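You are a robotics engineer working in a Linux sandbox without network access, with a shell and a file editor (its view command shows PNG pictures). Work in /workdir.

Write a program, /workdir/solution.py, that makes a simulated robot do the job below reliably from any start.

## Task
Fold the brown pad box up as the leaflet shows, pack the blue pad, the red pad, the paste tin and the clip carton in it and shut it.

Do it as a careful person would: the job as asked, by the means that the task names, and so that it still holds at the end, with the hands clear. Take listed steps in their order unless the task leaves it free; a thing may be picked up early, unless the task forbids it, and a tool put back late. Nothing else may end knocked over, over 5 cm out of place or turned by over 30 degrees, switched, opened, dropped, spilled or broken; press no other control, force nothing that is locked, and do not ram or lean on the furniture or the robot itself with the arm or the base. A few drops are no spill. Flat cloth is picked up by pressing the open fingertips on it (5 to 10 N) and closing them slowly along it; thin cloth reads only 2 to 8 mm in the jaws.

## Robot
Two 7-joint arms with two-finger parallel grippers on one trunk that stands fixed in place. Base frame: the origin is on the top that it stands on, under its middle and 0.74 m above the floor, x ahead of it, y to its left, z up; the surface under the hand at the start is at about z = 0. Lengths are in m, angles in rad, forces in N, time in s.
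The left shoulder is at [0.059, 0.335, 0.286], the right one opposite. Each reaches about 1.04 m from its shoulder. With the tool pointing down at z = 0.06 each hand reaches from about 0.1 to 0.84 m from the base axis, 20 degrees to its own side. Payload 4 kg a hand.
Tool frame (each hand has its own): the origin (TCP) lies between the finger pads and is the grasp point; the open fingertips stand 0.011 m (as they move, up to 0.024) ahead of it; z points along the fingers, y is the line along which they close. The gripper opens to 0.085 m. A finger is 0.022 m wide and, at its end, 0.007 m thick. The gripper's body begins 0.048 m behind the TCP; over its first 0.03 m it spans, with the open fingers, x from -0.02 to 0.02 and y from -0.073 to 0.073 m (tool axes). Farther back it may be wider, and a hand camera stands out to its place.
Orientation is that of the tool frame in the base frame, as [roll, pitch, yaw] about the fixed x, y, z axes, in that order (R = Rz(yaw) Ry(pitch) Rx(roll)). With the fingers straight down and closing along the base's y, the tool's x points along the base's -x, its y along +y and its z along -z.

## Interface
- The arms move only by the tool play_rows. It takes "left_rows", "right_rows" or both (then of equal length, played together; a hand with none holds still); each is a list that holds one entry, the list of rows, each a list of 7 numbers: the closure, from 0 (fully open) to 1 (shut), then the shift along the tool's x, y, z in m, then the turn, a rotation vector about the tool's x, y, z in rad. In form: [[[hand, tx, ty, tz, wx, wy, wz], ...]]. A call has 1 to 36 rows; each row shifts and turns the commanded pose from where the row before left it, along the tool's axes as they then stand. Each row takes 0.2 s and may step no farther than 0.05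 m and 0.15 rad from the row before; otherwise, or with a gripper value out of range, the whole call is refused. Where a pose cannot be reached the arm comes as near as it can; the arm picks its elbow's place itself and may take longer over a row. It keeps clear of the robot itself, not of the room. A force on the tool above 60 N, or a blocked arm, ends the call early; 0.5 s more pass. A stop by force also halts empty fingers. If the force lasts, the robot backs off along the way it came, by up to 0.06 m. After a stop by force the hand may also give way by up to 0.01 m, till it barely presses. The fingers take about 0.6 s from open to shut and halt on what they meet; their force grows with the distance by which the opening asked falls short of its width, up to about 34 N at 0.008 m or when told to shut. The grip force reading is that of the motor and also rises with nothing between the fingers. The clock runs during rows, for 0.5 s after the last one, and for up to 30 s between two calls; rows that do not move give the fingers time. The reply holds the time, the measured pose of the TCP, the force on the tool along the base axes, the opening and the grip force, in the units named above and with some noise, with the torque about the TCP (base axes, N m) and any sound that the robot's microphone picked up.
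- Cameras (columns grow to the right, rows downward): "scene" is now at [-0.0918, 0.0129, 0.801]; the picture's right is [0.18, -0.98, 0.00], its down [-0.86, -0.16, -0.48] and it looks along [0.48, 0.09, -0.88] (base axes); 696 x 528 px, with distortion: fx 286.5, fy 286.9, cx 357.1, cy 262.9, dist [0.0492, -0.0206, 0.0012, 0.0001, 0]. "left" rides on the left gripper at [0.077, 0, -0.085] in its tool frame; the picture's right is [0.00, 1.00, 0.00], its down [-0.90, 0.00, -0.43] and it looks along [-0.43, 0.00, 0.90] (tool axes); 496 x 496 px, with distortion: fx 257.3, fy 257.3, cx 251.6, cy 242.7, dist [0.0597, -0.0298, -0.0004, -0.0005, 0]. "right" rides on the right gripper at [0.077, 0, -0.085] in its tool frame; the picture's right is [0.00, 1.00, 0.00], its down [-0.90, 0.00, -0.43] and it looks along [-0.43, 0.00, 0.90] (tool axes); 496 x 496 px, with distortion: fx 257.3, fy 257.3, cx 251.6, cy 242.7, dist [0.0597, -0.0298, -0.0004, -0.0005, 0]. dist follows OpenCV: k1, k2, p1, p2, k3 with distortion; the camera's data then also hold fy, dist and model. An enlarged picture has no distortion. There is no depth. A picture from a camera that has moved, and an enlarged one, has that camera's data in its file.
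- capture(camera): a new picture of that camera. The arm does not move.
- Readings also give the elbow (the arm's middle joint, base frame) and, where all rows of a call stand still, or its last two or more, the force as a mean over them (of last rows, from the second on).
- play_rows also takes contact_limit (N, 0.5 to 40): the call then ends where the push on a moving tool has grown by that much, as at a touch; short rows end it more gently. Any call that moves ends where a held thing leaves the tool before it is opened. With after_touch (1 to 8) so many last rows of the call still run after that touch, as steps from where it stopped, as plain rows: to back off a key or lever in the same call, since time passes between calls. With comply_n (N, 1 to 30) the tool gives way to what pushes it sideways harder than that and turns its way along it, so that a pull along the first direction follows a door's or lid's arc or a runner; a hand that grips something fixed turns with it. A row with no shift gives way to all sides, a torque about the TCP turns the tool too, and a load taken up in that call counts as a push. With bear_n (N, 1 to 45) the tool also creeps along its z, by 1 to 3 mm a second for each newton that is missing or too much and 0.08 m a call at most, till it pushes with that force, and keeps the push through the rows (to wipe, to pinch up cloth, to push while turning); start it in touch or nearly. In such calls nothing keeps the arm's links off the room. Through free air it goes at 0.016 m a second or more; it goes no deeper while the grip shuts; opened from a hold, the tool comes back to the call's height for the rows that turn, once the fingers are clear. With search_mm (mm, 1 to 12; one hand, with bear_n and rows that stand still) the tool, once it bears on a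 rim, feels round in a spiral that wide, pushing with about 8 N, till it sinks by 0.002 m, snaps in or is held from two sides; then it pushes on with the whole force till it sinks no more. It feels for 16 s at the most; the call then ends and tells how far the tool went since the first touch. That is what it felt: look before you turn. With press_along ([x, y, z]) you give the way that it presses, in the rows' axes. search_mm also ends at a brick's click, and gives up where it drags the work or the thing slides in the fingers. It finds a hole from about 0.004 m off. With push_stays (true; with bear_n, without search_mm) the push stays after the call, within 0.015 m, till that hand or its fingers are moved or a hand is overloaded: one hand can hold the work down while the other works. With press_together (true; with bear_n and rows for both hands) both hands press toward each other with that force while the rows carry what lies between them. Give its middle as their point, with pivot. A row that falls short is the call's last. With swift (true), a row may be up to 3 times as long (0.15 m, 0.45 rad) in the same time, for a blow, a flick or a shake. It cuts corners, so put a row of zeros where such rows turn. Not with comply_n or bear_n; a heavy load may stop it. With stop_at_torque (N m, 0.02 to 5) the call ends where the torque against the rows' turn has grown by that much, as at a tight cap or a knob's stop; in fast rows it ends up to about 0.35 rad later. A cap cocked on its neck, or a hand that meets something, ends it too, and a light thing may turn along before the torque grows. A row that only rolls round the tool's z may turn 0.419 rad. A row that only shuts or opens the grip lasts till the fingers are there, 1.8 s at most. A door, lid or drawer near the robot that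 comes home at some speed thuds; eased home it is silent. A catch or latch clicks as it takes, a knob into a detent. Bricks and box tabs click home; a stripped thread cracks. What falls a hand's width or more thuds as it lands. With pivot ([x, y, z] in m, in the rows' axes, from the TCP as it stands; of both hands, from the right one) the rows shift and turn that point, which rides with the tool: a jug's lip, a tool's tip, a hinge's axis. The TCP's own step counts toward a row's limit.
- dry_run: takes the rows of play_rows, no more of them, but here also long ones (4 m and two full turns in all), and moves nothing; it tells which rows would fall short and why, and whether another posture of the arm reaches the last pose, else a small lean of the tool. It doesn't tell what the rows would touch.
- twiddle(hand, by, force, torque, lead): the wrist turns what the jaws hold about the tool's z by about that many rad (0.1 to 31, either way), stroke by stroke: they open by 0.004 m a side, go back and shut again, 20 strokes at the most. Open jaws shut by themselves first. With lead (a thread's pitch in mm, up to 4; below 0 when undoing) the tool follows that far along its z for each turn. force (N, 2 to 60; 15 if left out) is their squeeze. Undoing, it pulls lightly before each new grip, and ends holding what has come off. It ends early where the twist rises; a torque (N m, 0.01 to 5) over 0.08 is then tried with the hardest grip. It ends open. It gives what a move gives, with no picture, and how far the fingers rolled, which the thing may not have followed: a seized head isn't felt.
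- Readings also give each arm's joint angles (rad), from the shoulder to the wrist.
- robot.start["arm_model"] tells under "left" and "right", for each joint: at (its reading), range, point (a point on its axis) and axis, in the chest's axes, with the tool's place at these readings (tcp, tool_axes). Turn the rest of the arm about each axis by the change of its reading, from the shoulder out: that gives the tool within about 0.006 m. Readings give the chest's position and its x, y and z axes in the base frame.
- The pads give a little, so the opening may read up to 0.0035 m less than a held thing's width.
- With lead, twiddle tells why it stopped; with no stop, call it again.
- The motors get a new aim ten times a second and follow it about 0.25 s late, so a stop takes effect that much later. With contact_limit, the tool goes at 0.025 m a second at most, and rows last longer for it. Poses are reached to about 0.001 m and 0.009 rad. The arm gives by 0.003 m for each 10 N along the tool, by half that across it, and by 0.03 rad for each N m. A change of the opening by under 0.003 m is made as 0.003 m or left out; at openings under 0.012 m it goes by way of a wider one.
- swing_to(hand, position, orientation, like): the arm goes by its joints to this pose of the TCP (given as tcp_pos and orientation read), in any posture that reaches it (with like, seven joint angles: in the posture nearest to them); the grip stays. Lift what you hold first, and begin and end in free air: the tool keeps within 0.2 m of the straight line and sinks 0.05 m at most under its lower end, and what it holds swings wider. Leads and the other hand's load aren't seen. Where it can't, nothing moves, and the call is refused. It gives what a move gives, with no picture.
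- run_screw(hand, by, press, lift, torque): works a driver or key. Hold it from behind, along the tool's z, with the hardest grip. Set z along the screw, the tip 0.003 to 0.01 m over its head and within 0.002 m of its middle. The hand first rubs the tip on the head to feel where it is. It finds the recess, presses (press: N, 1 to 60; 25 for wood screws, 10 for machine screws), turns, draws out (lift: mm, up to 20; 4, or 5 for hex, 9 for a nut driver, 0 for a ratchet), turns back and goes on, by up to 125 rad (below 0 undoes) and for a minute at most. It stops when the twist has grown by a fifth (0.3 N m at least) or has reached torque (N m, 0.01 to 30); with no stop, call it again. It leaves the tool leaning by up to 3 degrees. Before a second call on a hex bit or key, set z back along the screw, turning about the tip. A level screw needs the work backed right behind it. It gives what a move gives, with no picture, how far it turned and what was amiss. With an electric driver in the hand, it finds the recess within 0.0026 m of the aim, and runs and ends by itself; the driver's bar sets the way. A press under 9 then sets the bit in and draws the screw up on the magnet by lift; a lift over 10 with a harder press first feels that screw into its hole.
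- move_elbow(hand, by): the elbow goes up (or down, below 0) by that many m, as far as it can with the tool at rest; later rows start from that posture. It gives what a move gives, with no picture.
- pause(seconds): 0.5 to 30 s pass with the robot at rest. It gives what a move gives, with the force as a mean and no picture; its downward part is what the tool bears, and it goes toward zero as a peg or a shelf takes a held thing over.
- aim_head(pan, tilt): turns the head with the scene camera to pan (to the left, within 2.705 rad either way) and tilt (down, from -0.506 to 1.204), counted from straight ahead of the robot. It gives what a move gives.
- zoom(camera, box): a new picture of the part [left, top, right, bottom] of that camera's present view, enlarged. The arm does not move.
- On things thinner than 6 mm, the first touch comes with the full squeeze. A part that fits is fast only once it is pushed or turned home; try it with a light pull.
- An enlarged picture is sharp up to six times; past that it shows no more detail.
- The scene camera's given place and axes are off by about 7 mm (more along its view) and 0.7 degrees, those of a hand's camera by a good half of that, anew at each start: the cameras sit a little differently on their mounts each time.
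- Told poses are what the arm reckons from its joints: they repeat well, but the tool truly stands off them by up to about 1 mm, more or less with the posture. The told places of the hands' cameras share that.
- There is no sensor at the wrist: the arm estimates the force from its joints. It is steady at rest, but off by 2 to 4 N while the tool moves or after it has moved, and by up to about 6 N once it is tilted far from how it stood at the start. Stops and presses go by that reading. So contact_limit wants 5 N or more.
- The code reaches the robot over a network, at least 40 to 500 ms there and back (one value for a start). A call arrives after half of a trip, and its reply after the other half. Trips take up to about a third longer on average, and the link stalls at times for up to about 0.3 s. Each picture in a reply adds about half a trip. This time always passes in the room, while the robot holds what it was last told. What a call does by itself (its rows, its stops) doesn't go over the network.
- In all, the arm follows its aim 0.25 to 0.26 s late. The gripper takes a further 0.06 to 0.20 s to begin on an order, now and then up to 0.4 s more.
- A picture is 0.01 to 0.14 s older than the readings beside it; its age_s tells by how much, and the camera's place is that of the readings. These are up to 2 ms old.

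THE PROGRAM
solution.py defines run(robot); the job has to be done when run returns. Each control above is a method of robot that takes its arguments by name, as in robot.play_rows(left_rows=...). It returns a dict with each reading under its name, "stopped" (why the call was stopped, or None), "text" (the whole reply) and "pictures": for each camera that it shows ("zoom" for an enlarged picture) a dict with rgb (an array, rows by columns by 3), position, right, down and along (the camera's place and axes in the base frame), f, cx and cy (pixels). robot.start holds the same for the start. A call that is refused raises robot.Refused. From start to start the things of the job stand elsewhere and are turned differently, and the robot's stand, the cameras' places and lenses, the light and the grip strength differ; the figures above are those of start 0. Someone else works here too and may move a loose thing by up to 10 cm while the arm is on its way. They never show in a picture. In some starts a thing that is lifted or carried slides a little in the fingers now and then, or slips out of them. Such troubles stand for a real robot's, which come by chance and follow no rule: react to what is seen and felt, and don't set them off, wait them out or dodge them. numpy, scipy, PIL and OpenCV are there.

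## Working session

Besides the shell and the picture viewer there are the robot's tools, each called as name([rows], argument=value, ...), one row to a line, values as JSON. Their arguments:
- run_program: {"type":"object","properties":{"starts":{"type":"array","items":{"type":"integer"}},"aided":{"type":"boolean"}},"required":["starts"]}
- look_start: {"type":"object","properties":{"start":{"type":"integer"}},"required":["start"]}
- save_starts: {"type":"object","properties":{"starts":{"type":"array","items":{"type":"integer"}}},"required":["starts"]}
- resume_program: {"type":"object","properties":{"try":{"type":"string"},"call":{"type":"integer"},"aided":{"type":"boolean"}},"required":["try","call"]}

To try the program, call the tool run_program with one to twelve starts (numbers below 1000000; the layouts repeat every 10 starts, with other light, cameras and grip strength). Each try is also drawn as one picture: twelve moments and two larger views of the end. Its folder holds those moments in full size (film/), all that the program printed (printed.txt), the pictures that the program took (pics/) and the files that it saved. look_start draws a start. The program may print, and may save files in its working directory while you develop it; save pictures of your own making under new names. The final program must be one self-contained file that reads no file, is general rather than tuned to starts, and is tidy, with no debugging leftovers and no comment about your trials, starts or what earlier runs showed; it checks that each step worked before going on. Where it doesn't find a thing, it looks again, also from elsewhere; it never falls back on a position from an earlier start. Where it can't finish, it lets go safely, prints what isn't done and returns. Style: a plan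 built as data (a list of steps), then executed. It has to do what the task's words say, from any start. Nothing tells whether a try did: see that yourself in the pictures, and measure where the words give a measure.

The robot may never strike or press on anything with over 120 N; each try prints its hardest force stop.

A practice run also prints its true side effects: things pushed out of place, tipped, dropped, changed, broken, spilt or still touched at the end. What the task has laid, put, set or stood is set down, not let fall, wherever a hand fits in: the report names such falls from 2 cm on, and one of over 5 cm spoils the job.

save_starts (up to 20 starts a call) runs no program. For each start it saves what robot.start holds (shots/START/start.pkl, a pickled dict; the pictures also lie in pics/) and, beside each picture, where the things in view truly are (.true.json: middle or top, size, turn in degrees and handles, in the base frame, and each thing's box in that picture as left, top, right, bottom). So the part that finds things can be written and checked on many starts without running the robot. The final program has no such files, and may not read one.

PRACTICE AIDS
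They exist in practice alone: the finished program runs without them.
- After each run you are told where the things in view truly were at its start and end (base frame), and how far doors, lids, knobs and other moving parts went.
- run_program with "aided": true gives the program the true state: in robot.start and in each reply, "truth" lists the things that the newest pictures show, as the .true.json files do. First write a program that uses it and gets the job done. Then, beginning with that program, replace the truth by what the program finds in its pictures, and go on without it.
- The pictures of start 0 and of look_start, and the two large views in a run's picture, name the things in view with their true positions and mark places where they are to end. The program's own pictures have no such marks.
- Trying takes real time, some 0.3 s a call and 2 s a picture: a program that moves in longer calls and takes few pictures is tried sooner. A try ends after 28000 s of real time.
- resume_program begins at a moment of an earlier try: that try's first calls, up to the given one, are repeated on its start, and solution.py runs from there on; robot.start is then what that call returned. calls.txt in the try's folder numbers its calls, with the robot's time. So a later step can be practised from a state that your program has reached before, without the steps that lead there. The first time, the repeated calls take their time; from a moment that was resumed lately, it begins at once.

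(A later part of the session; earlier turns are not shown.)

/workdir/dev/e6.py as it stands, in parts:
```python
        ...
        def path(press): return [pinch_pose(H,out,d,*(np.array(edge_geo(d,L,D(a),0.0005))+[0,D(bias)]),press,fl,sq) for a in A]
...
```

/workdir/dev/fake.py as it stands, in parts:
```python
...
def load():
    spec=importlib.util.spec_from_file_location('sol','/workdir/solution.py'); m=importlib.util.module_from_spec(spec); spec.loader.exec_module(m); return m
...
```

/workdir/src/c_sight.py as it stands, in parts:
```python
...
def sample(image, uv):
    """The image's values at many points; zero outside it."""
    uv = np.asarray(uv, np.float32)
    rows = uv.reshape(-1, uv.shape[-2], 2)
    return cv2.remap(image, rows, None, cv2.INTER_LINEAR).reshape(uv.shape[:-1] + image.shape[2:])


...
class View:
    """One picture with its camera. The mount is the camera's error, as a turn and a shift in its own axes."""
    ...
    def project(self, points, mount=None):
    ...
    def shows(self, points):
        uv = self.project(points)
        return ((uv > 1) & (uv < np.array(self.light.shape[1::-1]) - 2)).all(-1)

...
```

```bash
cd /workdir; cat src_old/e_job.py; cat src_old/m4.py
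```

```text
class Job:
    def __init__(self, robot):
        self.rig = Rig(robot)
        self.holder = None
        self.look()

    def look(self):
        self.box, self.things = true_box(), true_things()

    def plan(self, stroke, box, count=1):
        rig, found = self.rig, []
        options, obstacles = stroke.options(box), stroke.obstacles(box, self.things)
        workers = {hand: ways(rig.arms, hand, options, obstacles, rig.joints(hand)) for hand in HANDS}
        if not any(workers.values()):
            return []
        hold = Hold(stroke.holds, stroke.swept(box))
        options, obstacles = hold.options(box), hold.obstacles(box, self.things)
        for hand in HANDS:
            if workers[hand]:
                helpers = ways(rig.arms, OTHER[hand], options, obstacles, rig.joints(OTHER[hand]))
                found += pairs(workers[hand], helpers[:300] + helpers[300::max(1, len(helpers) // 300)], stroke.twist, count)
        return sorted(found, key=lambda pair: pair[0])[:count]

    def begin(self, stroke):
        rig = self.rig
        t0 = time.time()
        found = self.plan(stroke, self.box, 4)
        print(type(stroke).__name__, stroke.moving[0], 'plan %.1fs' % (time.time() - t0), ['%.1f' % f[0] for f in found])
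        for cost, worker, helper in found:
            print('  ', *['%s z%s x%s %s c%.1f' % (w.hand, w.option.detail[0][:, 2].round(2), w.option.detail[0][:, 0].round(1), w.option.detail[1], w.cost) for w in (worker, helper)])
            for hand in HANDS:
                rig.rise(hand)
            if not rig.take_places([helper, worker], np.vstack([self.box.standing(), self.things])):
                print('   no way'); continue
            rig.play({w.hand: [w.option.keys[0]] for w in (worker, helper)})
            if rig.reaches(helper.hand, helper.option.keys[1:]) and rig.reaches(worker.hand, worker.option.keys[1:]):
                self.look()
                pose = Hold.keys(None, self.box, self.box.frame()[0] @ helper.option.detail[0], helper.option.detail[1])[0]
                rig.move(helper.hand, pose._replace(at=pose.at + UP * 0.012), pose._replace(at=pose.at + UP * 0.002))
                rig.bear(helper.hand, stroke.push); show(rig, helper.hand, 'held')
                return worker.hand, self.box.frame()[0] @ worker.option.detail[0], worker.option.detail[1]
        raise Failed("no way")

    def crease(self, stroke):
        rig = self.rig
        stroke.push = 40
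        hand, axes, place = self.begin(stroke)
        box, length = self.box, stroke.length
        out = stroke.line(box, place)[1]
        def tips(spots): return [stroke.tip(box, axes, place, s + extra, z) for s, z in spots]
        extra = 0
        for push in stroke.edge * np.array([1, 1.25, 1.5]):
            extra = 0
            rig.move(hand, *tips([(length + stroke.outside, 0.014), (length + stroke.outside, 0.003), (length + 0.007, -0.003), (length, -0.003)] + [(length - push / 1500, -0.003)] * 2))
            show(rig, hand, 'touch')
            gave = rig.lag(hand) @ out - push / 1500
            extra = gave
            for angles in ((2, 2), (3, 3), (9, 15), (21, 27, 33)):
                rig.move(hand, *tips([stroke.lifting(push, a) for a in angles])); show(rig, hand, 'a%d' % angles[-1])
                felt = rig.force(hand) @ (out * np.cos(rad(angles[-1])) + UP * np.sin(rad(angles[-1])))
                if felt < 0.3 * push: break
                extra -= np.clip((push - felt) / 1800, -0.002, 0.004)
            else:
                rig.move(hand, *tips([stroke.lifting(push, a) for a in (40, 47, 54, 60)])); show(rig, hand, 'lifted')
                extra = gave
                break
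            rig.shift(hand, UP * 0.006); self.look(); box = self.box
        else:
            raise Failed('lift')
        rig.move(hand, *tips(stroke.folding()[:2])); show(rig, hand, 'free'); idle = rig.force(hand)[2]
        if len(stroke.folding()) > 2:
            rig.move(hand, *tips(stroke.folding()[2:])); show(rig, hand, 'over')
        if stroke.press:
            rig.bear(hand, stroke.press, idle); show(rig, hand, 'pressed')
        rig.move(hand, *tips(stroke.leaving())); rig.rise(hand); show(rig, hand, 'rest')
        self.look()

    def ear(self, stroke):
        rig = self.rig
        stroke.push = 28
        hand, axes, place = self.begin(stroke)
        box = self.box
        rig.move(hand, stroke.against(box, axes, stroke.back, 0.004), *[stroke.against(box, axes, a) for a in np.linspace(-45, 40, 6)]); show(rig, hand, 'half')
        rig.move(hand, *[stroke.against(box, axes, a) for a in np.linspace(55, stroke.over, 8)]); show(rig, hand, 'over')
        rig.move(hand, *[stroke.against(box, axes, a) for a in (125, 100, 75)], stroke.against(box, axes, 70, 0.004)); rig.rise(hand); show(rig, hand, 'rest')
        self.look()

    def lift_front(self, stroke):
        rig = self.rig
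        stroke.push = 35
        hand, axes, place = self.begin(stroke)
        box = self.box
        rig.move(hand, stroke.pinching(box, axes, place, 0, 0.045)); show(rig, hand, 'round')
        rig.move(hand, *[stroke.pinching(box, axes, place, 0, w) for w in (0.03, 0.015, 0.005, 0, 0, 0)]); show(rig, hand, 'pinched')
        for part in np.linspace(0, stroke.over, 13)[1:].reshape(4, 3):
            rig.move(hand, *[stroke.pinching(box, axes, place, a) for a in part]); show(rig, hand, 'F%d' % part[-1])
        rig.move(hand, *[stroke.pinching(box, axes, place, a) for a in np.linspace(0.9, 0.6, 4) * stroke.over]); show(rig, hand, 'back')
        rig.grip(hand, 0.04); show(rig, hand, 'open')
        rig.shift(hand, -rig.aim[hand].axes[:, 2] * 0.04); rig.rise(hand); show(rig, hand, 'rest')
        self.look()

    def roll(self, stroke):
        rig = self.rig
        stroke.push = 35
        hand, axes, place = self.begin(stroke)
        box = self.box
        for spot in stroke.over + [(0.03, 0.02), (0.02, 0.04), (0.0, 0.06)]:
            rig.move(hand, straddle(box, axes, place, *spot, 0), step=0.006); show(rig, hand, str(spot))
            if rig.force(hand)[2] > 30: break
        rig.rise(hand); show(rig, hand, 'rest')
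        self.look()

    def pinch(self, stroke):
        rig = self.rig
        stroke.push = 30
        hand, axes, place = self.begin(stroke)
        box = self.box
        last = stroke.path[0]
        for spot in stroke.path:
            rig.move(hand, *[stroke.pose(box, axes, place, *p) for p in np.linspace(last, spot, 7)]); show(rig, hand, str(spot))
            last = spot
        for w in (0.022, 0.016, 0.01):
            rig.move(hand, *[stroke.pose(box, axes, place, 0.0655, 0.006, 0, w)] * 3); show(rig, hand, 'w%.3f' % w)
        rig.grip(hand, 0); rig.move(hand, rig.aim[hand]); show(rig, hand, 'shut')
        for lean in (5, 10, 15, 0):
            if rig.measured(hand).opening < 0.012: break
            rig.move(hand, *[stroke.pose(box, axes, place, 0.0655, 0.006, lean, rig.measured(hand).opening)._replace(opening=0)] * 3); show(rig, hand, 'lean%d' % lean)
        rig.grip(hand, 0.035); show(rig, hand, 'open'); rig.rise(hand); show(rig, hand, 'rest')
        self.look()

    def solo(self, hand, options, obstacles):
        rig = self.rig
        for way in sorted([w for h in ([hand] if hand else HANDS) for w in ways(rig.arms, h, options, obstacles, rig.joints(h))], key=lambda w: w.cost)[:4]:
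            if rig.take_places([way], np.vstack([self.box.standing(), self.things])):
                rig.move(way.hand, way.option.keys[0])
                return way
        raise Failed('solo')

    def slide(self, place):
        rig = self.rig
        def pose(box, axes, w): 
            axes = box.frame()[0] @ axes
            return Pose(box.at(0.061, 0, 0.022) - axes[:, 2] * SHUT_REACH, axes, w)
        there = self.box.moved(place)
        options = [Option([hovering(pose(self.box, a, 0.04)), pose(self.box, a, 0.04), pose(there, a, 0.0)], p, a) for p, a in square_leans(np.array([1.0, 0, 0]), (0,), (0,), (1, 3))]
        way = self.solo(None, options, [])
        hand = way.hand
        rig.move(hand, way.option.keys[1]); rig.grip(hand, 0); show(rig, hand, 'grip')
        rig.move(hand, way.option.keys[2], step=0.015); show(rig, hand, 'slid')
        rig.grip(hand, 0.04); rig.rise(hand); self.look()

    def pack(self, name, width, across, spot):
        rig = self.rig
        t = TRUTH[name]
        stroke = Pack((np.array([*t['centre'][:2], 0.012]), rad(t['yaw'])), width, across, spot)
        way = self.solo(None, stroke.options(self.box), [])
        hand = way.hand
        hover, take, over, leave = way.option.keys
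        rig.move(hand, take); idle = rig.call('pause', seconds=0.5)[hand + '_contact_force']
        rig.grip(hand, 0); show(rig, hand, 'grip')
        rig.move(hand, hovering(take._replace(opening=width), 0.056)._replace(opening=0), step=0.015); print('weight', np.array(rig.call('pause', seconds=0.5)[hand + '_contact_force']) - idle)
        rig.move(hand, over._replace(opening=0), step=0.02); show(rig, hand, 'over')
        rig.move(hand, leave._replace(opening=0), step=0.01); show(rig, hand, 'down')
        rig.grip(hand, width + 0.008); rig.rise(hand); self.look()
        t = TRUTH[name]
        print(name, self.box.local(np.array(t['centre'])), t['yaw'], t['tilt'])

    def shut(self):
        rig, box = self.rig, self.box
        close, tuck = Close(), Tuck()
        rear = [o._replace(keys=[hovering(o.keys[1], 0.17)] + o.keys[1:]) for o in close.options(box)]
        front = tuck.options(box)
        found = []
        for hand in HANDS:
            backs, fronts = ways(rig.arms, hand, rear, [], rig.joints(hand)), ways(rig.arms, OTHER[hand], front, [], rig.joints(OTHER[hand]))
            for a in backs[:40]:
                for b in fronts[:40]:
                    room = min(gap(a.centres[i], a.radii, b.centres[j], b.radii) for i, j in ((3, 1), (3, 2), (4, 2), (4, 3)))
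                    found.append((a.cost + b.cost + tightness(room - 0.01) + 20 * abs(a.option.detail[1] - b.option.detail[1]), a, b, room))
        found.sort(key=lambda f: f[0])
        cost, a, b, room = found[0]
        print(cost, room, *['%s z%s x%s %s c%.1f' % (w.hand, w.option.detail[0][:, 2].round(2), w.option.detail[0][:, 0].round(1), w.option.detail[1], w.cost) for w in (a, b)])
        if not rig.take_places([a, b], box.standing()): raise Failed('places')
        rig.play({w.hand: [w.option.keys[0]] for w in (a, b)})
        A, B = a.hand, b.hand
        pa, pb = [(box.frame()[0] @ w.option.detail[0], w.option.detail[1]) for w in (a, b)]
        start = box.folds['back'] + box.folds['lid'] - 8
        rig.move(B, hovering(tuck.stopping(box, *pb, 0.01)), tuck.stopping(box, *pb, 0.01), tuck.stopping(box, *pb)); show(rig, B, 'stop')
        rig.move(A, close.behind(box, *pa, start, 0.015)); show(rig, A, 'behind')
        for part in ((start, 60), (60, 90), (90, 120), (120, 140), (140, 90 + close.ajar)):
            rig.move(A, *[close.behind(box, *pa, x) for x in np.linspace(*part, 6)]); show(rig, A, 'phi%d' % part[1])
            if part[1] == 120: rig.move(B, tuck.stopping(box, *pb, 0.06))
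        self.look(); box = self.box
        t0 = box.folds['tuck']
        over = tuck.on_tuck(box, *pb, close.ajar, t0, 0.012)
        out = tuck.stopping(box, *pb, 0.06)
        rig.move(B, out, out._replace(at=np.append(out.at[:2], over.at[2])), over, tuck.on_tuck(box, *pb, close.ajar + 2, t0 + 10), step=0.015); show(rig, B, 'on tuck')
        rig.move(A, close.behind(box, *pa, 90 + close.ajar, 0.008), close.backing(box, *pa, 0.08, 0.015), close.backing(box, *pa, 0.028, 0.015), step=0.02); show(rig, A, 'off lid')
        rig.move(A, close.backing(box, *pa, 0.028, -0.003), step=0.005); show(rig, A, 'backed')
        for lid, t, off in ((64, 70, -0.002), (65, 85, -0.004), (66, 98, -0.006), (70, 99, -0.006), (75, 97, -0.006)):
            rig.move(B, tuck.on_tuck(box, *pb, lid, t, off), step=0.004); show(rig, B, 'L%dT%d' % (lid, t))
        for z, lean in ((0.018, 20), (0.012, 10), (0.006, 0), (0.0, -8), (-0.004, -12)):
            rig.move(B, tuck.on_lid(box, *pb, z, lean), step=0.004); show(rig, B, 'z%.3f' % z)
        rig.shift(A, box.way(-0.02, 0), step=0.004); show(rig, A, 'off')
        rig.shift(B, UP * 0.03, step=0.005); show(rig, B, 'up'); rig.shift(B, UP * 0.08)
        for k in range(3):
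            rig.call('pause', seconds=10); show(rig, B, 'wait')
def run(robot):
    KNOWN.update(TRAY); MUTE.update(TRAY); MUTE.update(['left wing', 'right wing']); KNOWN.update({'back': 88, 'lid': 79, 'tuck': 104, 'left wing': 97, 'right wing': 97})
    robot = Spy(robot); robot.capture(camera='scene'); robot.capture(camera='left'); robot.capture(camera='right')
    job = Job(robot); rig, box = job.rig, job.box
    A, B = sorted(HANDS, key=lambda h: box.local(rig.aim[h].at)[0])
    show(rig, B, 'start')
    rig.shift(B, box.way(0.001, 0)); show(rig, B, 'relax')
    axes = rig.aim[A].axes
    rig.move(A, Close.backing(box, axes, 0, 0.028, 0.006), Close.backing(box, axes, 0, 0.075, 0.006), stylus(box.at(-0.01, 0, 0.075), axes, UP), stylus(box.at(-0.01, 0, 0.056), axes, UP)); show(rig, A, 'over')
    rig.shift(B, box.way(0.03, 0, 0.005)); show(rig, B, 'away')
    for z in (0.051, 0.046, 0.043):
        rig.move(A, stylus(box.at(-0.01, 0, z), axes, UP), step=0.004); show(rig, A, 'z%.3f' % z)
    rig.shift(A, UP * 0.01, step=0.003); show(rig, A, 'up')
    rig.shift(A, UP * 0.1); show(rig, A, 'up')
    for k in range(3):
        rig.call('pause', seconds=10); show(rig, B, 'wait')
    for h in HANDS: job.rig.park(h, job.box.standing())
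    robot.zoom(camera='scene', box=[310,170,460,320])
```

```bash
cd /workdir; cat src/x_dev.py; cat src/m5.py; cat dev/env.py dev/search.py dev/search2.py dev/fake.py dev/vis.py dev/mont.py; grep -n "class Pack" -A45 src_old/d_strokes.py; grep -n "def folding" -A22 src_old/d_strokes.py
```

```text
np.set_printoptions(precision=3, suppress=True, linewidth=170)
import time
NAMES = {'front': 'front wall', 'rim': 'wall top', 'inner': 'inner wall', 'back': 'back wall', 'lid': 'lid', 'tuck': 'lid flap'}
for a_, b_ in (('left', 'right'), ('right', 'left')):
    NAMES.update({a_ + ' side': b_ + ' side', a_ + ' front ear': b_ + ' front ear', a_ + ' back ear': b_ + ' back ear', a_ + ' wing': b_ + ' lid wing'})
TRUTH = {}
KNOWN = {}
MUTE = set()
TRAY = {'front': 89, 'rim': 82, 'inner': 97, 'left side': 90, 'right side': 90, 'left front ear': 90, 'right front ear': 90, 'left back ear': 77, 'right back ear': 77}
class Spy:
    def __init__(s, robot):
        s._r = robot; s.Refused = robot.Refused; s.start = dict(robot.start); s.calls = 0; s.t = robot.start['t']
        if 'arm_model' not in s.start: s.start['arm_model'] = MODEL; s.start['chest position'] = [0, 0, 0.2858]
        s.note(s.start)
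    def note(s, r):
        for t in r.get('truth', []) or []: TRUTH[t['name'].replace('brown pad box ', '')] = t
        if r.get('stopped'): print('   STOP', r['stopped'])
        if 't' in r: s.t = r['t']
        for l in r.get('text', '').split('\n'):
            if l and not l.startswith(('t:', 'left_', 'right_', 'chest', 'head', 'every row', 'stopped in', 'stops so far')) and 'fall short' not in l and 'joints allow' not in l and l != 'taken' and 'of its own' not in l: print('    >>', l[:150])
        return r
    def __getattr__(s, k):
        f = getattr(s._r, k)
        def g(**kw):
            s.calls += 1
            try: r = s.note(f(**kw))
            except s.Refused as e: print('   refused', k, e); raise
            if k == 'swing_to':
                d = np.abs(np.array(r[kw['hand'] + '_joint angles']) - kw['like']).max()
                if d > 0.15: print('   swing off like by %.2f' % d, np.array(r[kw['hand'] + '_joint angles']), np.array(kw['like']))
            if k == 'dry_run' and 'fall short' in r['text']: print('   dry', r['text'][:260])
            return r
        return g
def true_box():
    t = TRUTH['brown pad box']; a = rad(t['yaw'] - 90)
    if 'left side' in TRUTH and 'right side' in TRUTH:
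        l, r = np.array(TRUTH['right side']['pivot']), np.array(TRUTH['left side']['pivot'])
        b = np.arctan2(l[1] - r[1], l[0] - r[0]) - np.pi / 2
        if abs(wrap(2 * (b - a))) < rad(3): a = b
    return Box([*t['centre'][:2], a], dict(KNOWN, **{k: TRUTH[n]['now'] for k, n in NAMES.items() if n in TRUTH}))
def true_things():
    out = [np.zeros((0, 3))]
    for k in ('blue pad', 'red pad', 'paste tin', 'clip carton', 'pad kit board'):
        if k in TRUTH:
            t = TRUTH[k]; w, h = np.array(t['size'][:2]) / 2
            p = fill([(-w, -h), (w, -h), (w, h), (-w, h)], 0.025)
            out.append(np.column_stack([p, np.full(len(p), t['size'][2] / 2)]) @ turn(UP, rad(t['yaw'])).T + t['centre'])
    return np.vstack(out)
SHORT = {'front': 'F', 'rim': 'R', 'inner': 'I', 'back': 'B', 'lid': 'L', 'tuck': 'T', 'left side': 'lS', 'right side': 'rS', 'left front ear': 'lfe', 'right front ear': 'rfe', 'left back ear': 'lbe', 'right back ear': 'rbe', 'left wing': 'lW', 'right wing': 'rW'}
def show(rig, hand, what):
    b = true_box(); R = b.frame()[0]
    print('  %-7s' % what, ' '.join('%s%.0f' % (s, b.folds[k]) for k, s in SHORT.items() if abs(b.folds[k]) > 1 and k not in MUTE), '| lag', np.round(rig.lag(hand) @ R * 1e3).astype(int), 'F', np.round(rig.force(hand) @ R).astype(int),
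          'w%.0f' % (rig.measured(hand).opening * 1e3), '| %.3f %.3f %.0f t%s' % (*b.place[:2], np.rad2deg(b.place[2]), TRUTH['brown pad box']['tilt']), '#%d %.0fs' % (rig.robot.calls, rig.robot.t))

def true_bench():
    B = abs(TRUTH['red pad']['centre'][1]) < 0.13
    R = turn(UP, rad(-45) if B else 0); p0, q0 = (0.343, 0.343) if B else (0.485, 0.39)
    l = GROUND @ R; p, q = l[..., 0] - p0, l[..., 1] - q0
    wood = (p < 0) & (q < 0) & (p > -0.78) & ((q > -0.83) | (p > -0.38)) & (q > -0.95) & ~((p < -0.55) & (q < -0.23 - (p + 0.55) * -0.45 * -1) & (q > -0.59 + (p + 0.55) * 0.45))
    t = TRUTH.get('pad kit board')
    if t is None:
        c = np.mean([TRUTH[k]['centre'] for k in ('blue pad', 'red pad', 'paste tin', 'clip carton')], 0); t = dict(centre=c, yaw=92)
    l = np.abs((GROUND - t['centre']) @ turn(UP, rad(t['yaw'])))
    return Bench(wood, (l[..., 0] < 0.075) & (l[..., 1] < 0.165))
import pickle
def keep(name, obj):
    pickle.dump(obj, open(name + '.pkl', 'wb'))
def snap(rig, tag, box=None, cams=('scene', 'left', 'right')):
    pics = {}
    for c in cams:
        if c == 'scene' and box is not None: r = rig.call('zoom', camera=c, box=box); pics[c] = r['pictures']['zoom']
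        else: r = rig.call('capture', camera=c); pics[c] = r['pictures'][c]
    keep('snap_%03d_%s' % (rig.robot.calls, tag), dict(pics=pics, truth=dict(TRUTH), reading={k: v for k, v in rig.reading.items() if k not in ('pictures', 'truth', 'text')}, model=rig.robot.start['arm_model']))
    return pics
def proj(pic, P):
    P = np.asarray(P, float) - pic['position']; z = P @ pic['along']
    return np.stack([pic['f'] * (P @ pic['right']) / z + pic['cx'], pic['f'] * (P @ pic['down']) / z + pic['cy']], -1)
def run(robot):
    robot = Spy(robot); rig = Rig(robot)
    pic = robot.capture(camera='scene')['pictures']['scene']; rig.bench = true_bench(); box = true_box()
    def go(hand, poses):
        m = make_menu([Option(0, [p], None, None) for p in poses])
        for w in ways(rig.arms, hand, m, rig.bench, rig.joints(hand))[:3]:
            if rig.take_places([w], np.zeros((0, 3))): return True
        print('no way', hand)
    for h, y in (('right', -0.55), ('left', 0.55)): go(h, [Pose(np.array([0.42, y, 0.28]), tool_axes(-UP, level(a)), 0.0) for a in np.arange(8) * np.pi / 4]); rig.grip(h, 0)
    uv = proj(pic, box.points()); lo, hi = uv.min(0) - 25, uv.max(0) + 25
    snap(rig, 'zoom', [int(lo[0]), int(lo[1]), int(hi[0]), int(hi[1])], ('scene',))
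    for a in (0, np.pi):
        look = box.at(0, 0) * 0.5 + np.array([0.25, -0.1, 0]) * 0.5
        go('left', [Pose(look + level(a + k) * 0.07 + UP * 0.2, tool_axes(-UP, level(a + k)), 0.0) for k in (np.pi / 2,)]); snap(rig, 'calib', None, ('left',))
    go('left', [Pose(np.array([0.08, 0.33 + dy, 0.6]) + [0.25, 0, 0], tool_axes(unit([-0.6, -0.75, 0.25]), UP * s), 0.0) for s in (1,) for dy in (0, 0.05, -0.05)]); snap(rig, 'mast', None, ('left',))
    go('right', [Pose(np.array([-0.12, -0.55 + dy, 0.45]), tool_axes(unit([0, 1, 0.45]), UP * s), 0.0) for s in (1,) for dy in (0, 0.05, -0.05, 0.15)]); snap(rig, 'mast', None, ('right',))
import sys,time,pickle,glob,json; sys.path.insert(0,'/workdir/dev')
import fake, vis, numpy as np
exec(''.join(open('/workdir/src/'+f).read() for f in ('a_geom.py','b_arm.py','c_rig.py','c_sight.py','d_strokes.py','../dev/model.py','x_dev.py','e_job.py')))
def settruth(T):
    TRUTH.clear()
    for t in (T.values() if isinstance(T,dict) else T): TRUTH[t['name'].replace('brown pad box ','')]=t
def err(b,t): d=t.local(b.at(0,0)); return np.array([d[0]*1e3,d[1]*1e3,np.rad2deg(wrap(b.place[2]-t.place[2]))]).round(1)
def overlay(view,rgb,box,k=2,names=PANELS):
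    im=cv2.resize(np.clip((rgb/255.)**0.8*255,0,255).astype(np.uint8)[:,:,::-1],None,fx=k,fy=k,interpolation=cv2.INTER_CUBIC)
    P,D=visible_edges(box,view.pose()[0],names); uv,n=traced(view,P,D); c,u=view.edge(uv[:,None],n[:,None])
    for q,cc,uu in zip(uv,c[:,0],u[:,0]):
        x,y=np.rint((q+0.5)*k-0.5).astype(int)
        if 0<=x<im.shape[1]-1 and 0<=y<im.shape[0]-1: im[y:y+2,x:x+2]=(255,0,0) if not uu else (0,255,0) if cc>0.4 else (0,0,255)
    return im
import sys,time,pickle; sys.path.insert(0,'/workdir/dev')
import fake, numpy as np
src=''.join(open('/workdir/src/'+f).read() for f in ('a_geom.py','b_arm.py','c_rig.py','d_strokes.py','../dev/model.py','x_dev.py'))
exec(src)
def strokes():
    S=[Crease(s+' side',(0,0.04,-0.04),145,88,BASE_SPOTS,(s+' front ear',s+' back ear'),25) for s in HANDS]
    S+=[Ear(s+' '+e+' ear',o) for s in HANDS for e,o in (('front',150),('back',165))]
    S+=[Crease('rim',(0,0.03,-0.03),140,64,BASE_SPOTS,('inner','front'),0,20),RaiseFront(),Roll(),Pinch()]
    S+=[Crease(s+' wing',(0,0.012,-0.012),160,97,LID_SPOTS,(),10) for s in HANDS]
    S+=[Crease('tuck',(0,0.04,-0.04,0.075,-0.075),105,41,TUCK_SPOTS,(),0,21),RaiseBack(),Close()]
    return S
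def prepare():
    box=ORIGIN; out=[]
    for s in strokes():
        m=s.menu(box); h=s.helper(box).menu(box); sw=s.swept(box)
        out.append((s,m,h,sw)); box=box.folded(s.result)
    return out
def scene(n):
    st=fake.start(n); TRUTH.clear()
    for t in st['truth']: TRUTH[t['name'].replace('brown pad box ','')]=t
    arms={h:Arm(st['arm_model'][h],np.array(st['chest position'])) for h in HANDS}
    return arms,true_bench(),true_box()
def cost(arms,bench,box,item):
    s,m,h,sw=item
    pm=placed(m,box); W={k:ways(arms,k,pm,bench,None,30) for k in HANDS}
    if not any(W.values()): return np.inf
    ph=placed(h,box); f=[]
    for k in HANDS:
        if W[k]: f+=pairs(W[k],ways(arms,OTHER[k],ph,bench,None,300),s)
    return min([x[0] for x in f],default=np.inf)
if __name__=='__main__':
    prep=prepare()
    for n in map(int,sys.argv[1:]):
        arms,bench,box=scene(n); t=time.time()
        fixed=MAST+[a.column for a in arms.values()]
        places=np.array(list(itertools.product(np.arange(-0.5,0.5,0.03),np.arange(-0.6,0.6,0.03),rad(np.arange(-180,180,15)))))
        def spread(P,places): return P@np.swapaxes(about(UP,places[:,2]),1,2)+places[:,None]*[1,1,0]
        flat=np.vstack([ORIGIN.spread(k,p.outline) for k,p in PANELS.items()])
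        m=bench.margin(spread(flat,places)).min(1); places,m=places[m>0.02],m[m>0.02]
        sw=np.unique(np.round(np.vstack([p[3] for p in prep])/0.03),axis=0)*0.03
        room=to_capsules(spread(sw,places),0,fixed); k=room>0.03; places,m,room=places[k],m[k],room[k]
        drag=norm(places[:,:2]-box.place[:2],axis=1)*3+np.abs(wrap(places[:,2]-box.place[2]))*0.4
        far=np.max([norm(places[:,:2]-a.shoulder[:2],axis=1) for a in arms.values()],0)
        guess=drag+6*np.maximum(1-room/0.14,0)**2+3*np.maximum(1-m/0.08,0)**2+10*np.maximum(far-0.65,0)
        print(n,len(places),len(sw),'%.1fs'%(time.time()-t))
        order=[13,14,12,10,11,9,6,0,1,2,3,4,5,7,8]; base={13:2.2,7:1.2}
        heap=[(g,0,i,[]) for i,g in enumerate(guess)]; heapq.heapify(heap); ev=0; found=0
        while heap and found<3:
            c,d,i,cs=heapq.heappop(heap)
            if -d==len(order): print('   %.1f'%c,places[i]*[1,1,57.3],'room %.2f m %.2f'%(room[i],m[i]),np.round(cs,1),ev,'%.0fs'%(time.time()-t),flush=True); found+=1; continue
            j=order[-d]; x=cost(arms,bench,Box(places[i]),prep[j]); ev+=1
            heapq.heappush(heap,(c+max(x-base.get(j,0.3)-1.0,0),d-1,i,cs+[x]))
import sys; sys.path.insert(0,'/workdir/dev')
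from search import *
prep=prepare(); arms,th,on,box=scene(3); things=cKDTree(th)
res=pickle.load(open('/tmp/res3.pkl','rb'))
for c,x,y,a,r in res[int(sys.argv[1])::2]:
    r=rate(arms,things,Box((x,y,rad(a))),prep,True,False); print('%5.1f %.2f %.2f %4d'%(r.sum(),x,y,a),r.round(1),flush=True)
"""kinematic stand-in for offline checks"""
import pickle, json, sys, importlib.util, numpy as np
from scipy.spatial.transform import Rotation
def load():
    spec=importlib.util.spec_from_file_location('sol','/workdir/solution.py'); m=importlib.util.module_from_spec(spec); spec.loader.exec_module(m); return m
def start(n):
    s=pickle.load(open(f'/workdir/shots/{n}/start.pkl','rb')); T={}
    for c in ('left','right','scene'):
        for t in json.load(open(f'/workdir/shots/{n}/pics/000_{c}.true.json'))['things']: T[t['name']]=t
    s['truth']=list(T.values()); return s
class Fake:
    class Refused(Exception): pass
    def __init__(s,n): s.start=start(n)
import json, cv2, numpy as np
def load(path):
    d=json.load(open(path.replace('.png','.json'))); d={k:(np.array(v) if isinstance(v,list) else v) for k,v in d.items()}
    d['rgb']=cv2.imread(path)[:,:,::-1].copy(); return d
def project(pic,P):
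    P=np.asarray(P,float)-pic['position']; z=P@pic['along']; x=(P@pic['right'])/z; y=(P@pic['down'])/z
    if pic.get('dist') is not None:
        k1,k2,p1,p2,k3=pic['dist']; r=x*x+y*y; s=1+k1*r+k2*r*r+k3*r**3
        x,y=x*s+2*p1*x*y+p2*(r+2*x*x), y*s+p1*(r+2*y*y)+2*p2*x*y
    return np.stack([pic['f']*x+pic['cx'],pic.get('fy',pic['f'])*y+pic['cy']],-1)
def ray(pic,uv):
    K=np.array([[pic['f'],0,pic['cx']],[0,pic.get('fy',pic['f']),pic['cy']],[0,0,1]])
    n=cv2.undistortPoints(np.array(uv,float).reshape(-1,1,2),K,pic.get('dist')).reshape(-1,2)
    d=n[:,:1]*pic['right']+n[:,1:]*pic['down']+pic['along']; return d/np.linalg.norm(d,axis=1,keepdims=True)
def ortho(pic,o,ex,ey,xr,yr,res):
    xs=np.arange(xr[0],xr[1],res); ys=np.arange(yr[0],yr[1],res); X,Y=np.meshgrid(xs,ys)
    P=np.asarray(o)+X[...,None]*ex+Y[...,None]*ey; uv=project(pic,P).astype(np.float32)
    return cv2.remap(pic['rgb'],uv[...,0],uv[...,1],cv2.INTER_CUBIC)
import sys, cv2, numpy as np
# usage: mont.py out cols scale files...
out=sys.argv[1]; cols=int(sys.argv[2]); sc=float(sys.argv[3]); fs=sys.argv[4:]
ims=[]
for f in fs:
    im=cv2.imread(f); im=cv2.resize(im,None,fx=sc,fy=sc,interpolation=cv2.INTER_AREA if sc<1 else cv2.INTER_CUBIC)
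    cv2.putText(im,f.split('/')[-1][:-4],(3,14),0,0.45,(0,255,255),1); ims.append(im)
H=max(i.shape[0] for i in ims); W=max(i.shape[1] for i in ims)
rows=(len(ims)+cols-1)//cols
M=np.zeros((rows*H,cols*W,3),np.uint8)
for k,i in enumerate(ims): M[k//cols*H:k//cols*H+i.shape[0],k%cols*W:k%cols*W+i.shape[1]]=i
cv2.imwrite(out,M)
341:class Pack(Stroke):
342-    """Take a thing from above and set it down in the tray."""
343-
344-    def __init__(self, thing, width, across, spot):
345-        self.thing, self.width, self.across, self.spot = thing, width, across, spot
346-
347-    def options(self, box):
348-        found = []
349-        at, heading = self.thing
350-        for pick, put in itertools.product((0, np.pi), (0, np.pi)):
351-            a = heading + self.across + pick + np.pi / 2
352-            b = box.place[2] + np.pi / 2 + self.across + put + np.pi / 2
353-            if abs(wrap(b - a)) > 2.0:
354-                continue
355-            ahead = reach(self.width)
356-            take = Pose(at + UP * (ahead + 0.002), tool_axes(-UP, level(a)), min(self.width + 0.02, FULL_OPENING))
357-            leave = Pose(box.at(*self.spot, CARD + ahead + 0.002), tool_axes(-UP, level(b)), self.width)
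358-            found.append(Option([hovering(take), take, hovering(leave, 0.056), leave], 0, None))
359-        return found
360-
361-
362-def straddle(box, axes, place, v, z, opening):
363-    """Fingers with the back of the inner one's tip at (v, z), its pad facing the front wall."""
364-    front = axes[:, 1] * np.sign(axes[:, 1] @ box.way(1, 0))
365-    tip = box.at(v, place, z + FINGER_HALF_WIDTH * abs(axes[2, 0]))
366-    return Pose(tip + front * (FINGER_THICKNESS + opening / 2) - axes[:, 2] * reach(opening), axes, opening)
367-
368-
369-class Pinch(Stroke):
370-    """One finger holds the front wall up while the other rolls the inner wall over the ears and home."""
371-
372-    moving = ("front", "rim", "inner")
373-    holds = grid((-0.045, -0.02), (-0.085, -0.06, -0.03, 0, 0.03, 0.06, 0.085))
374-    result = dict.fromkeys(moving + ("left side", "right side", "left front ear", "right front ear"), 90)
375-    # (v, z) of the outer fingertip, outward lean, opening
376-    path = [(0.118, 0.022, 36, 0.085), (0.085, 0.03, 36, 0.085), (0.064, 0.037, 36, 0.085), (0.064, 0.037, 36, 0.043),
377-            (0.064, 0.034, 22, 0.038), (0.064, 0.028, 7, 0.033), (0.064, 0.018, 0, 0.029), (0.0645, 0.006, 0, 0.029)]
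378-
379-    def choices(self):
380-        return [(penalty + abs(place), axes, place) for place in (0, 0.03, -0.03)
381-                for penalty, axes in square_leans(np.array([1.0, 0, 0]), SIDEWAYS[:5], (0,), (1, 3))]
382-
383-    @staticmethod
384-    def pose(box, axes, place, v, z, lean, opening):
385-        axes = turn(box.way(0, 1), rad(lean)) @ axes
386-        front = axes[:, 1] * np.sign(axes[:, 1] @ box.way(1, 0))
138:    def folding(self):
139-        """The tip comes again from below the raised edge and pushes the flap over."""
140-        depth = self.length * np.sin(rad(22)) - 0.004
141-        path = [(self.length + self.outside - 0.004, z) for z in (self.lifting(self.edge, 60)[1], 0.003)]
142-        path += [np.subtract(self.under(self.length - 0.003, a), (0, depth)) for a in range(22, 60, 7)]
143-        return path + self.tipping()
144-
145-    def tipping(self):
146-        angles = np.linspace(80, self.over, 9)
147-        return [self.under(self.length * np.interp(a, (110, 140), (0.6, 0.9)), a) for a in angles]
148-
149-    def leaving(self):
150-        return self.tipping()[::-2] + [(0.03, 0.7 * self.length)]
151-
152-    def keys(self, box, axes, place):
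153-        spots = [(self.length + self.outside, 0), self.under(0.7 * self.length, 60), self.folding()[-1]]
154-        return [self.tip(box, axes, place, *spot) for spot in spots]
155-
156-    def stages(self):
157-        return [{}, {self.flap: 60}, {self.flap: self.over}]
158-
159-
160-class Lift(Crease):
--
163:    def folding(self):
164-        return [(self.length + self.outside - 0.004, self.lifting(self.edge, 60)[1])]
165-
166-    def leaving(self):
167-        return self.folding()
168-
169-    def keys(self, box, axes, place):
170-        return [self.tip(box, axes, place, *spot) for spot in ((self.length + self.outside, 0), self.lifting(self.edge, 60))]
171-
172-    def stages(self):
173-        return [{}, {self.flap: 60}]
174-
175-
176-class Ear(Stroke):
177-    """Sweep an ear round its hinge, well past square."""
178-
179-    holds = BASE_SPOTS
180-    back, over = -58, 150
181-
182-    def __init__(self, ear):
183-        self.ear = ear
184-        self.moving = (ear,)
185-        self.result = {ear: 78}
```

View /workdir/start0/pics/000_scene.png

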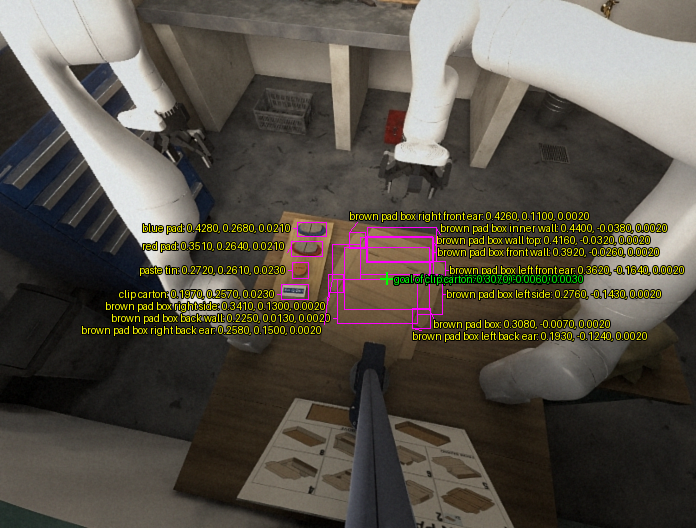

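```bash
cd /workdir; ls runs | tail -20; ls runs/042_start13/pics; ls shots/3 shots/3/pics; cat shots/3/pics/*scene*.true.json | head -120
```

```text
027_start0
027_start6
028_start0
029_start0
030_start0
031_start0
032_start0
033_start0
034_start0
035_start0
036_start0
037_start0
038_start0
039_start0
040_start0
041_start0
042_start13
042_start14
042_start17
043_start15
000_left.json
000_left.png
000_right.json
000_right.png
000_scene.json
000_scene.png
002_scene.json
002_scene.png
004_scene.json
004_scene.png
006_scene.json
006_scene.png
008_scene.json
008_scene.png
010_scene.json
010_scene.png
012_scene.json
012_scene.png
shots/3:
pics
start.pkl

shots/3/pics:
000_left.json
000_left.png
000_left.true.json
000_right.json
000_right.png
000_right.true.json
000_scene.json
000_scene.png
000_scene.true.json
{"time_s": 0.0, "things": [{"name": "brown pad box", "centre": [0.077, -0.127, 0.002], "size": [0.238, 0.128, 0.003], "yaw": 51.0, "tilt": 0, "foot_top_z": [0.0, 0.003], "box": [335, 267, 447, 361]}, {"name": "blue pad", "centre": [0.344, -0.049, 0.021], "size": [0.098, 0.045, 0.018], "yaw": 51.0, "tilt": 0, "foot_top_z": [0.012, 0.03], "box": [327, 205, 361, 229]}, {"name": "brown pad box inside", "top": [0.075, -0.126, 0.003], "size": [0.211, 0.091], "yaw": 51.0}, {"name": "red pad", "centre": [0.286, 0.001, 0.021], "size": [0.098, 0.045, 0.018], "yaw": 46.0, "tilt": 0, "foot_top_z": [0.012, 0.03], "box": [312, 226, 345, 252]}, {"name": "paste tin", "centre": [0.226, 0.053, 0.023], "size": [0.044, 0.044, 0.022], "yaw": 57.0, "tilt": 0, "foot_top_z": [0.012, 0.034], "box": [300, 253, 319, 272]}, {"name": "clip carton", "centre": [0.169, 0.102, 0.023], "size": [0.07, 0.036, 0.022], "yaw": 53.0, "tilt": 0, "foot_top_z": [0.012, 0.034], "box": [275, 273, 309, 300]}, {"name":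 "pad kit board", "centre": [0.256, 0.027, 0.006], "size": [0.14, 0.32, 0.012], "yaw": 49.0, "tilt": 0, "foot_top_z": [0.0, 0.012], "box": [260, 195, 374, 319]}, {"name": "brown pad box right front ear", "centre": [0.233, -0.073, 0.002], "handles": [[0.247, -0.089, 0.002]], "moves": "turns", "axis": [-0.62, -0.78, 0.0], "pivot": [0.212, -0.055, 0.002], "now": -0.0, "shut_open": [90.0, 0.0], "box": [347, 246, 370, 268]}, {"name": "brown pad box right side", "centre": [0.165, -0.018, 0.002], "moves": "turns", "axis": [0.78, -0.62, 0.0], "pivot": [0.151, -0.035, 0.002], "now": 0.0, "shut_open": [90.0, 0.0], "box": [322, 260, 361, 308]}, {"name": "brown pad box right back ear", "centre": [0.098, 0.035, 0.002], "handles": [[0.081, 0.043, 0.002]], "moves": "turns", "axis": [0.62, 0.78, 0.0], "pivot": [0.118, 0.021, 0.002], "now": 0.0, "shut_open": [90.0, 0.0], "box": [315, 301, 335, 326]}]}
```

```bash
cd /workdir; cat > dev/pano.py <<'E'
import sys; sys.path.insert(0,'/workdir/dev')
from env import *
out=[]
for n in (13,14,17):
    fs=sorted(glob.glob(f'/workdir/runs/042_start{n}/pics/*_scene.png'))
    pics=[vis.load(f) for f in fs]
    t=np.arange(0.8,-0.8,-0.0025); G=np.stack(np.meshgrid(t,t,[0.0],indexing='ij'),-1)[:,:,0]
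    S=[];W=[]
    for p in pics:
        v=View(p,'scene',np.zeros(6)); uv=v.project(G); S.append(sample(p['rgb'],uv).astype(float)); W.append(v.shows(G))
    S=np.array(S); S[~np.array(W)]=np.nan
    m=np.nan_to_num(np.nanmedian(S,0)); out.append(np.clip((m/255)**0.7*255,0,255).astype(np.uint8)[:,:,::-1])
cv2.imwrite('/tmp/p.png',np.hstack(out))
E
OMP_NUM_THREADS=1 python3 dev/pano.py 2>/dev/null; python3 dev/mont.py /tmp/q.png 4 0.7 runs/042_start13/pics/*_scene.png
```

```text
(no output)
```

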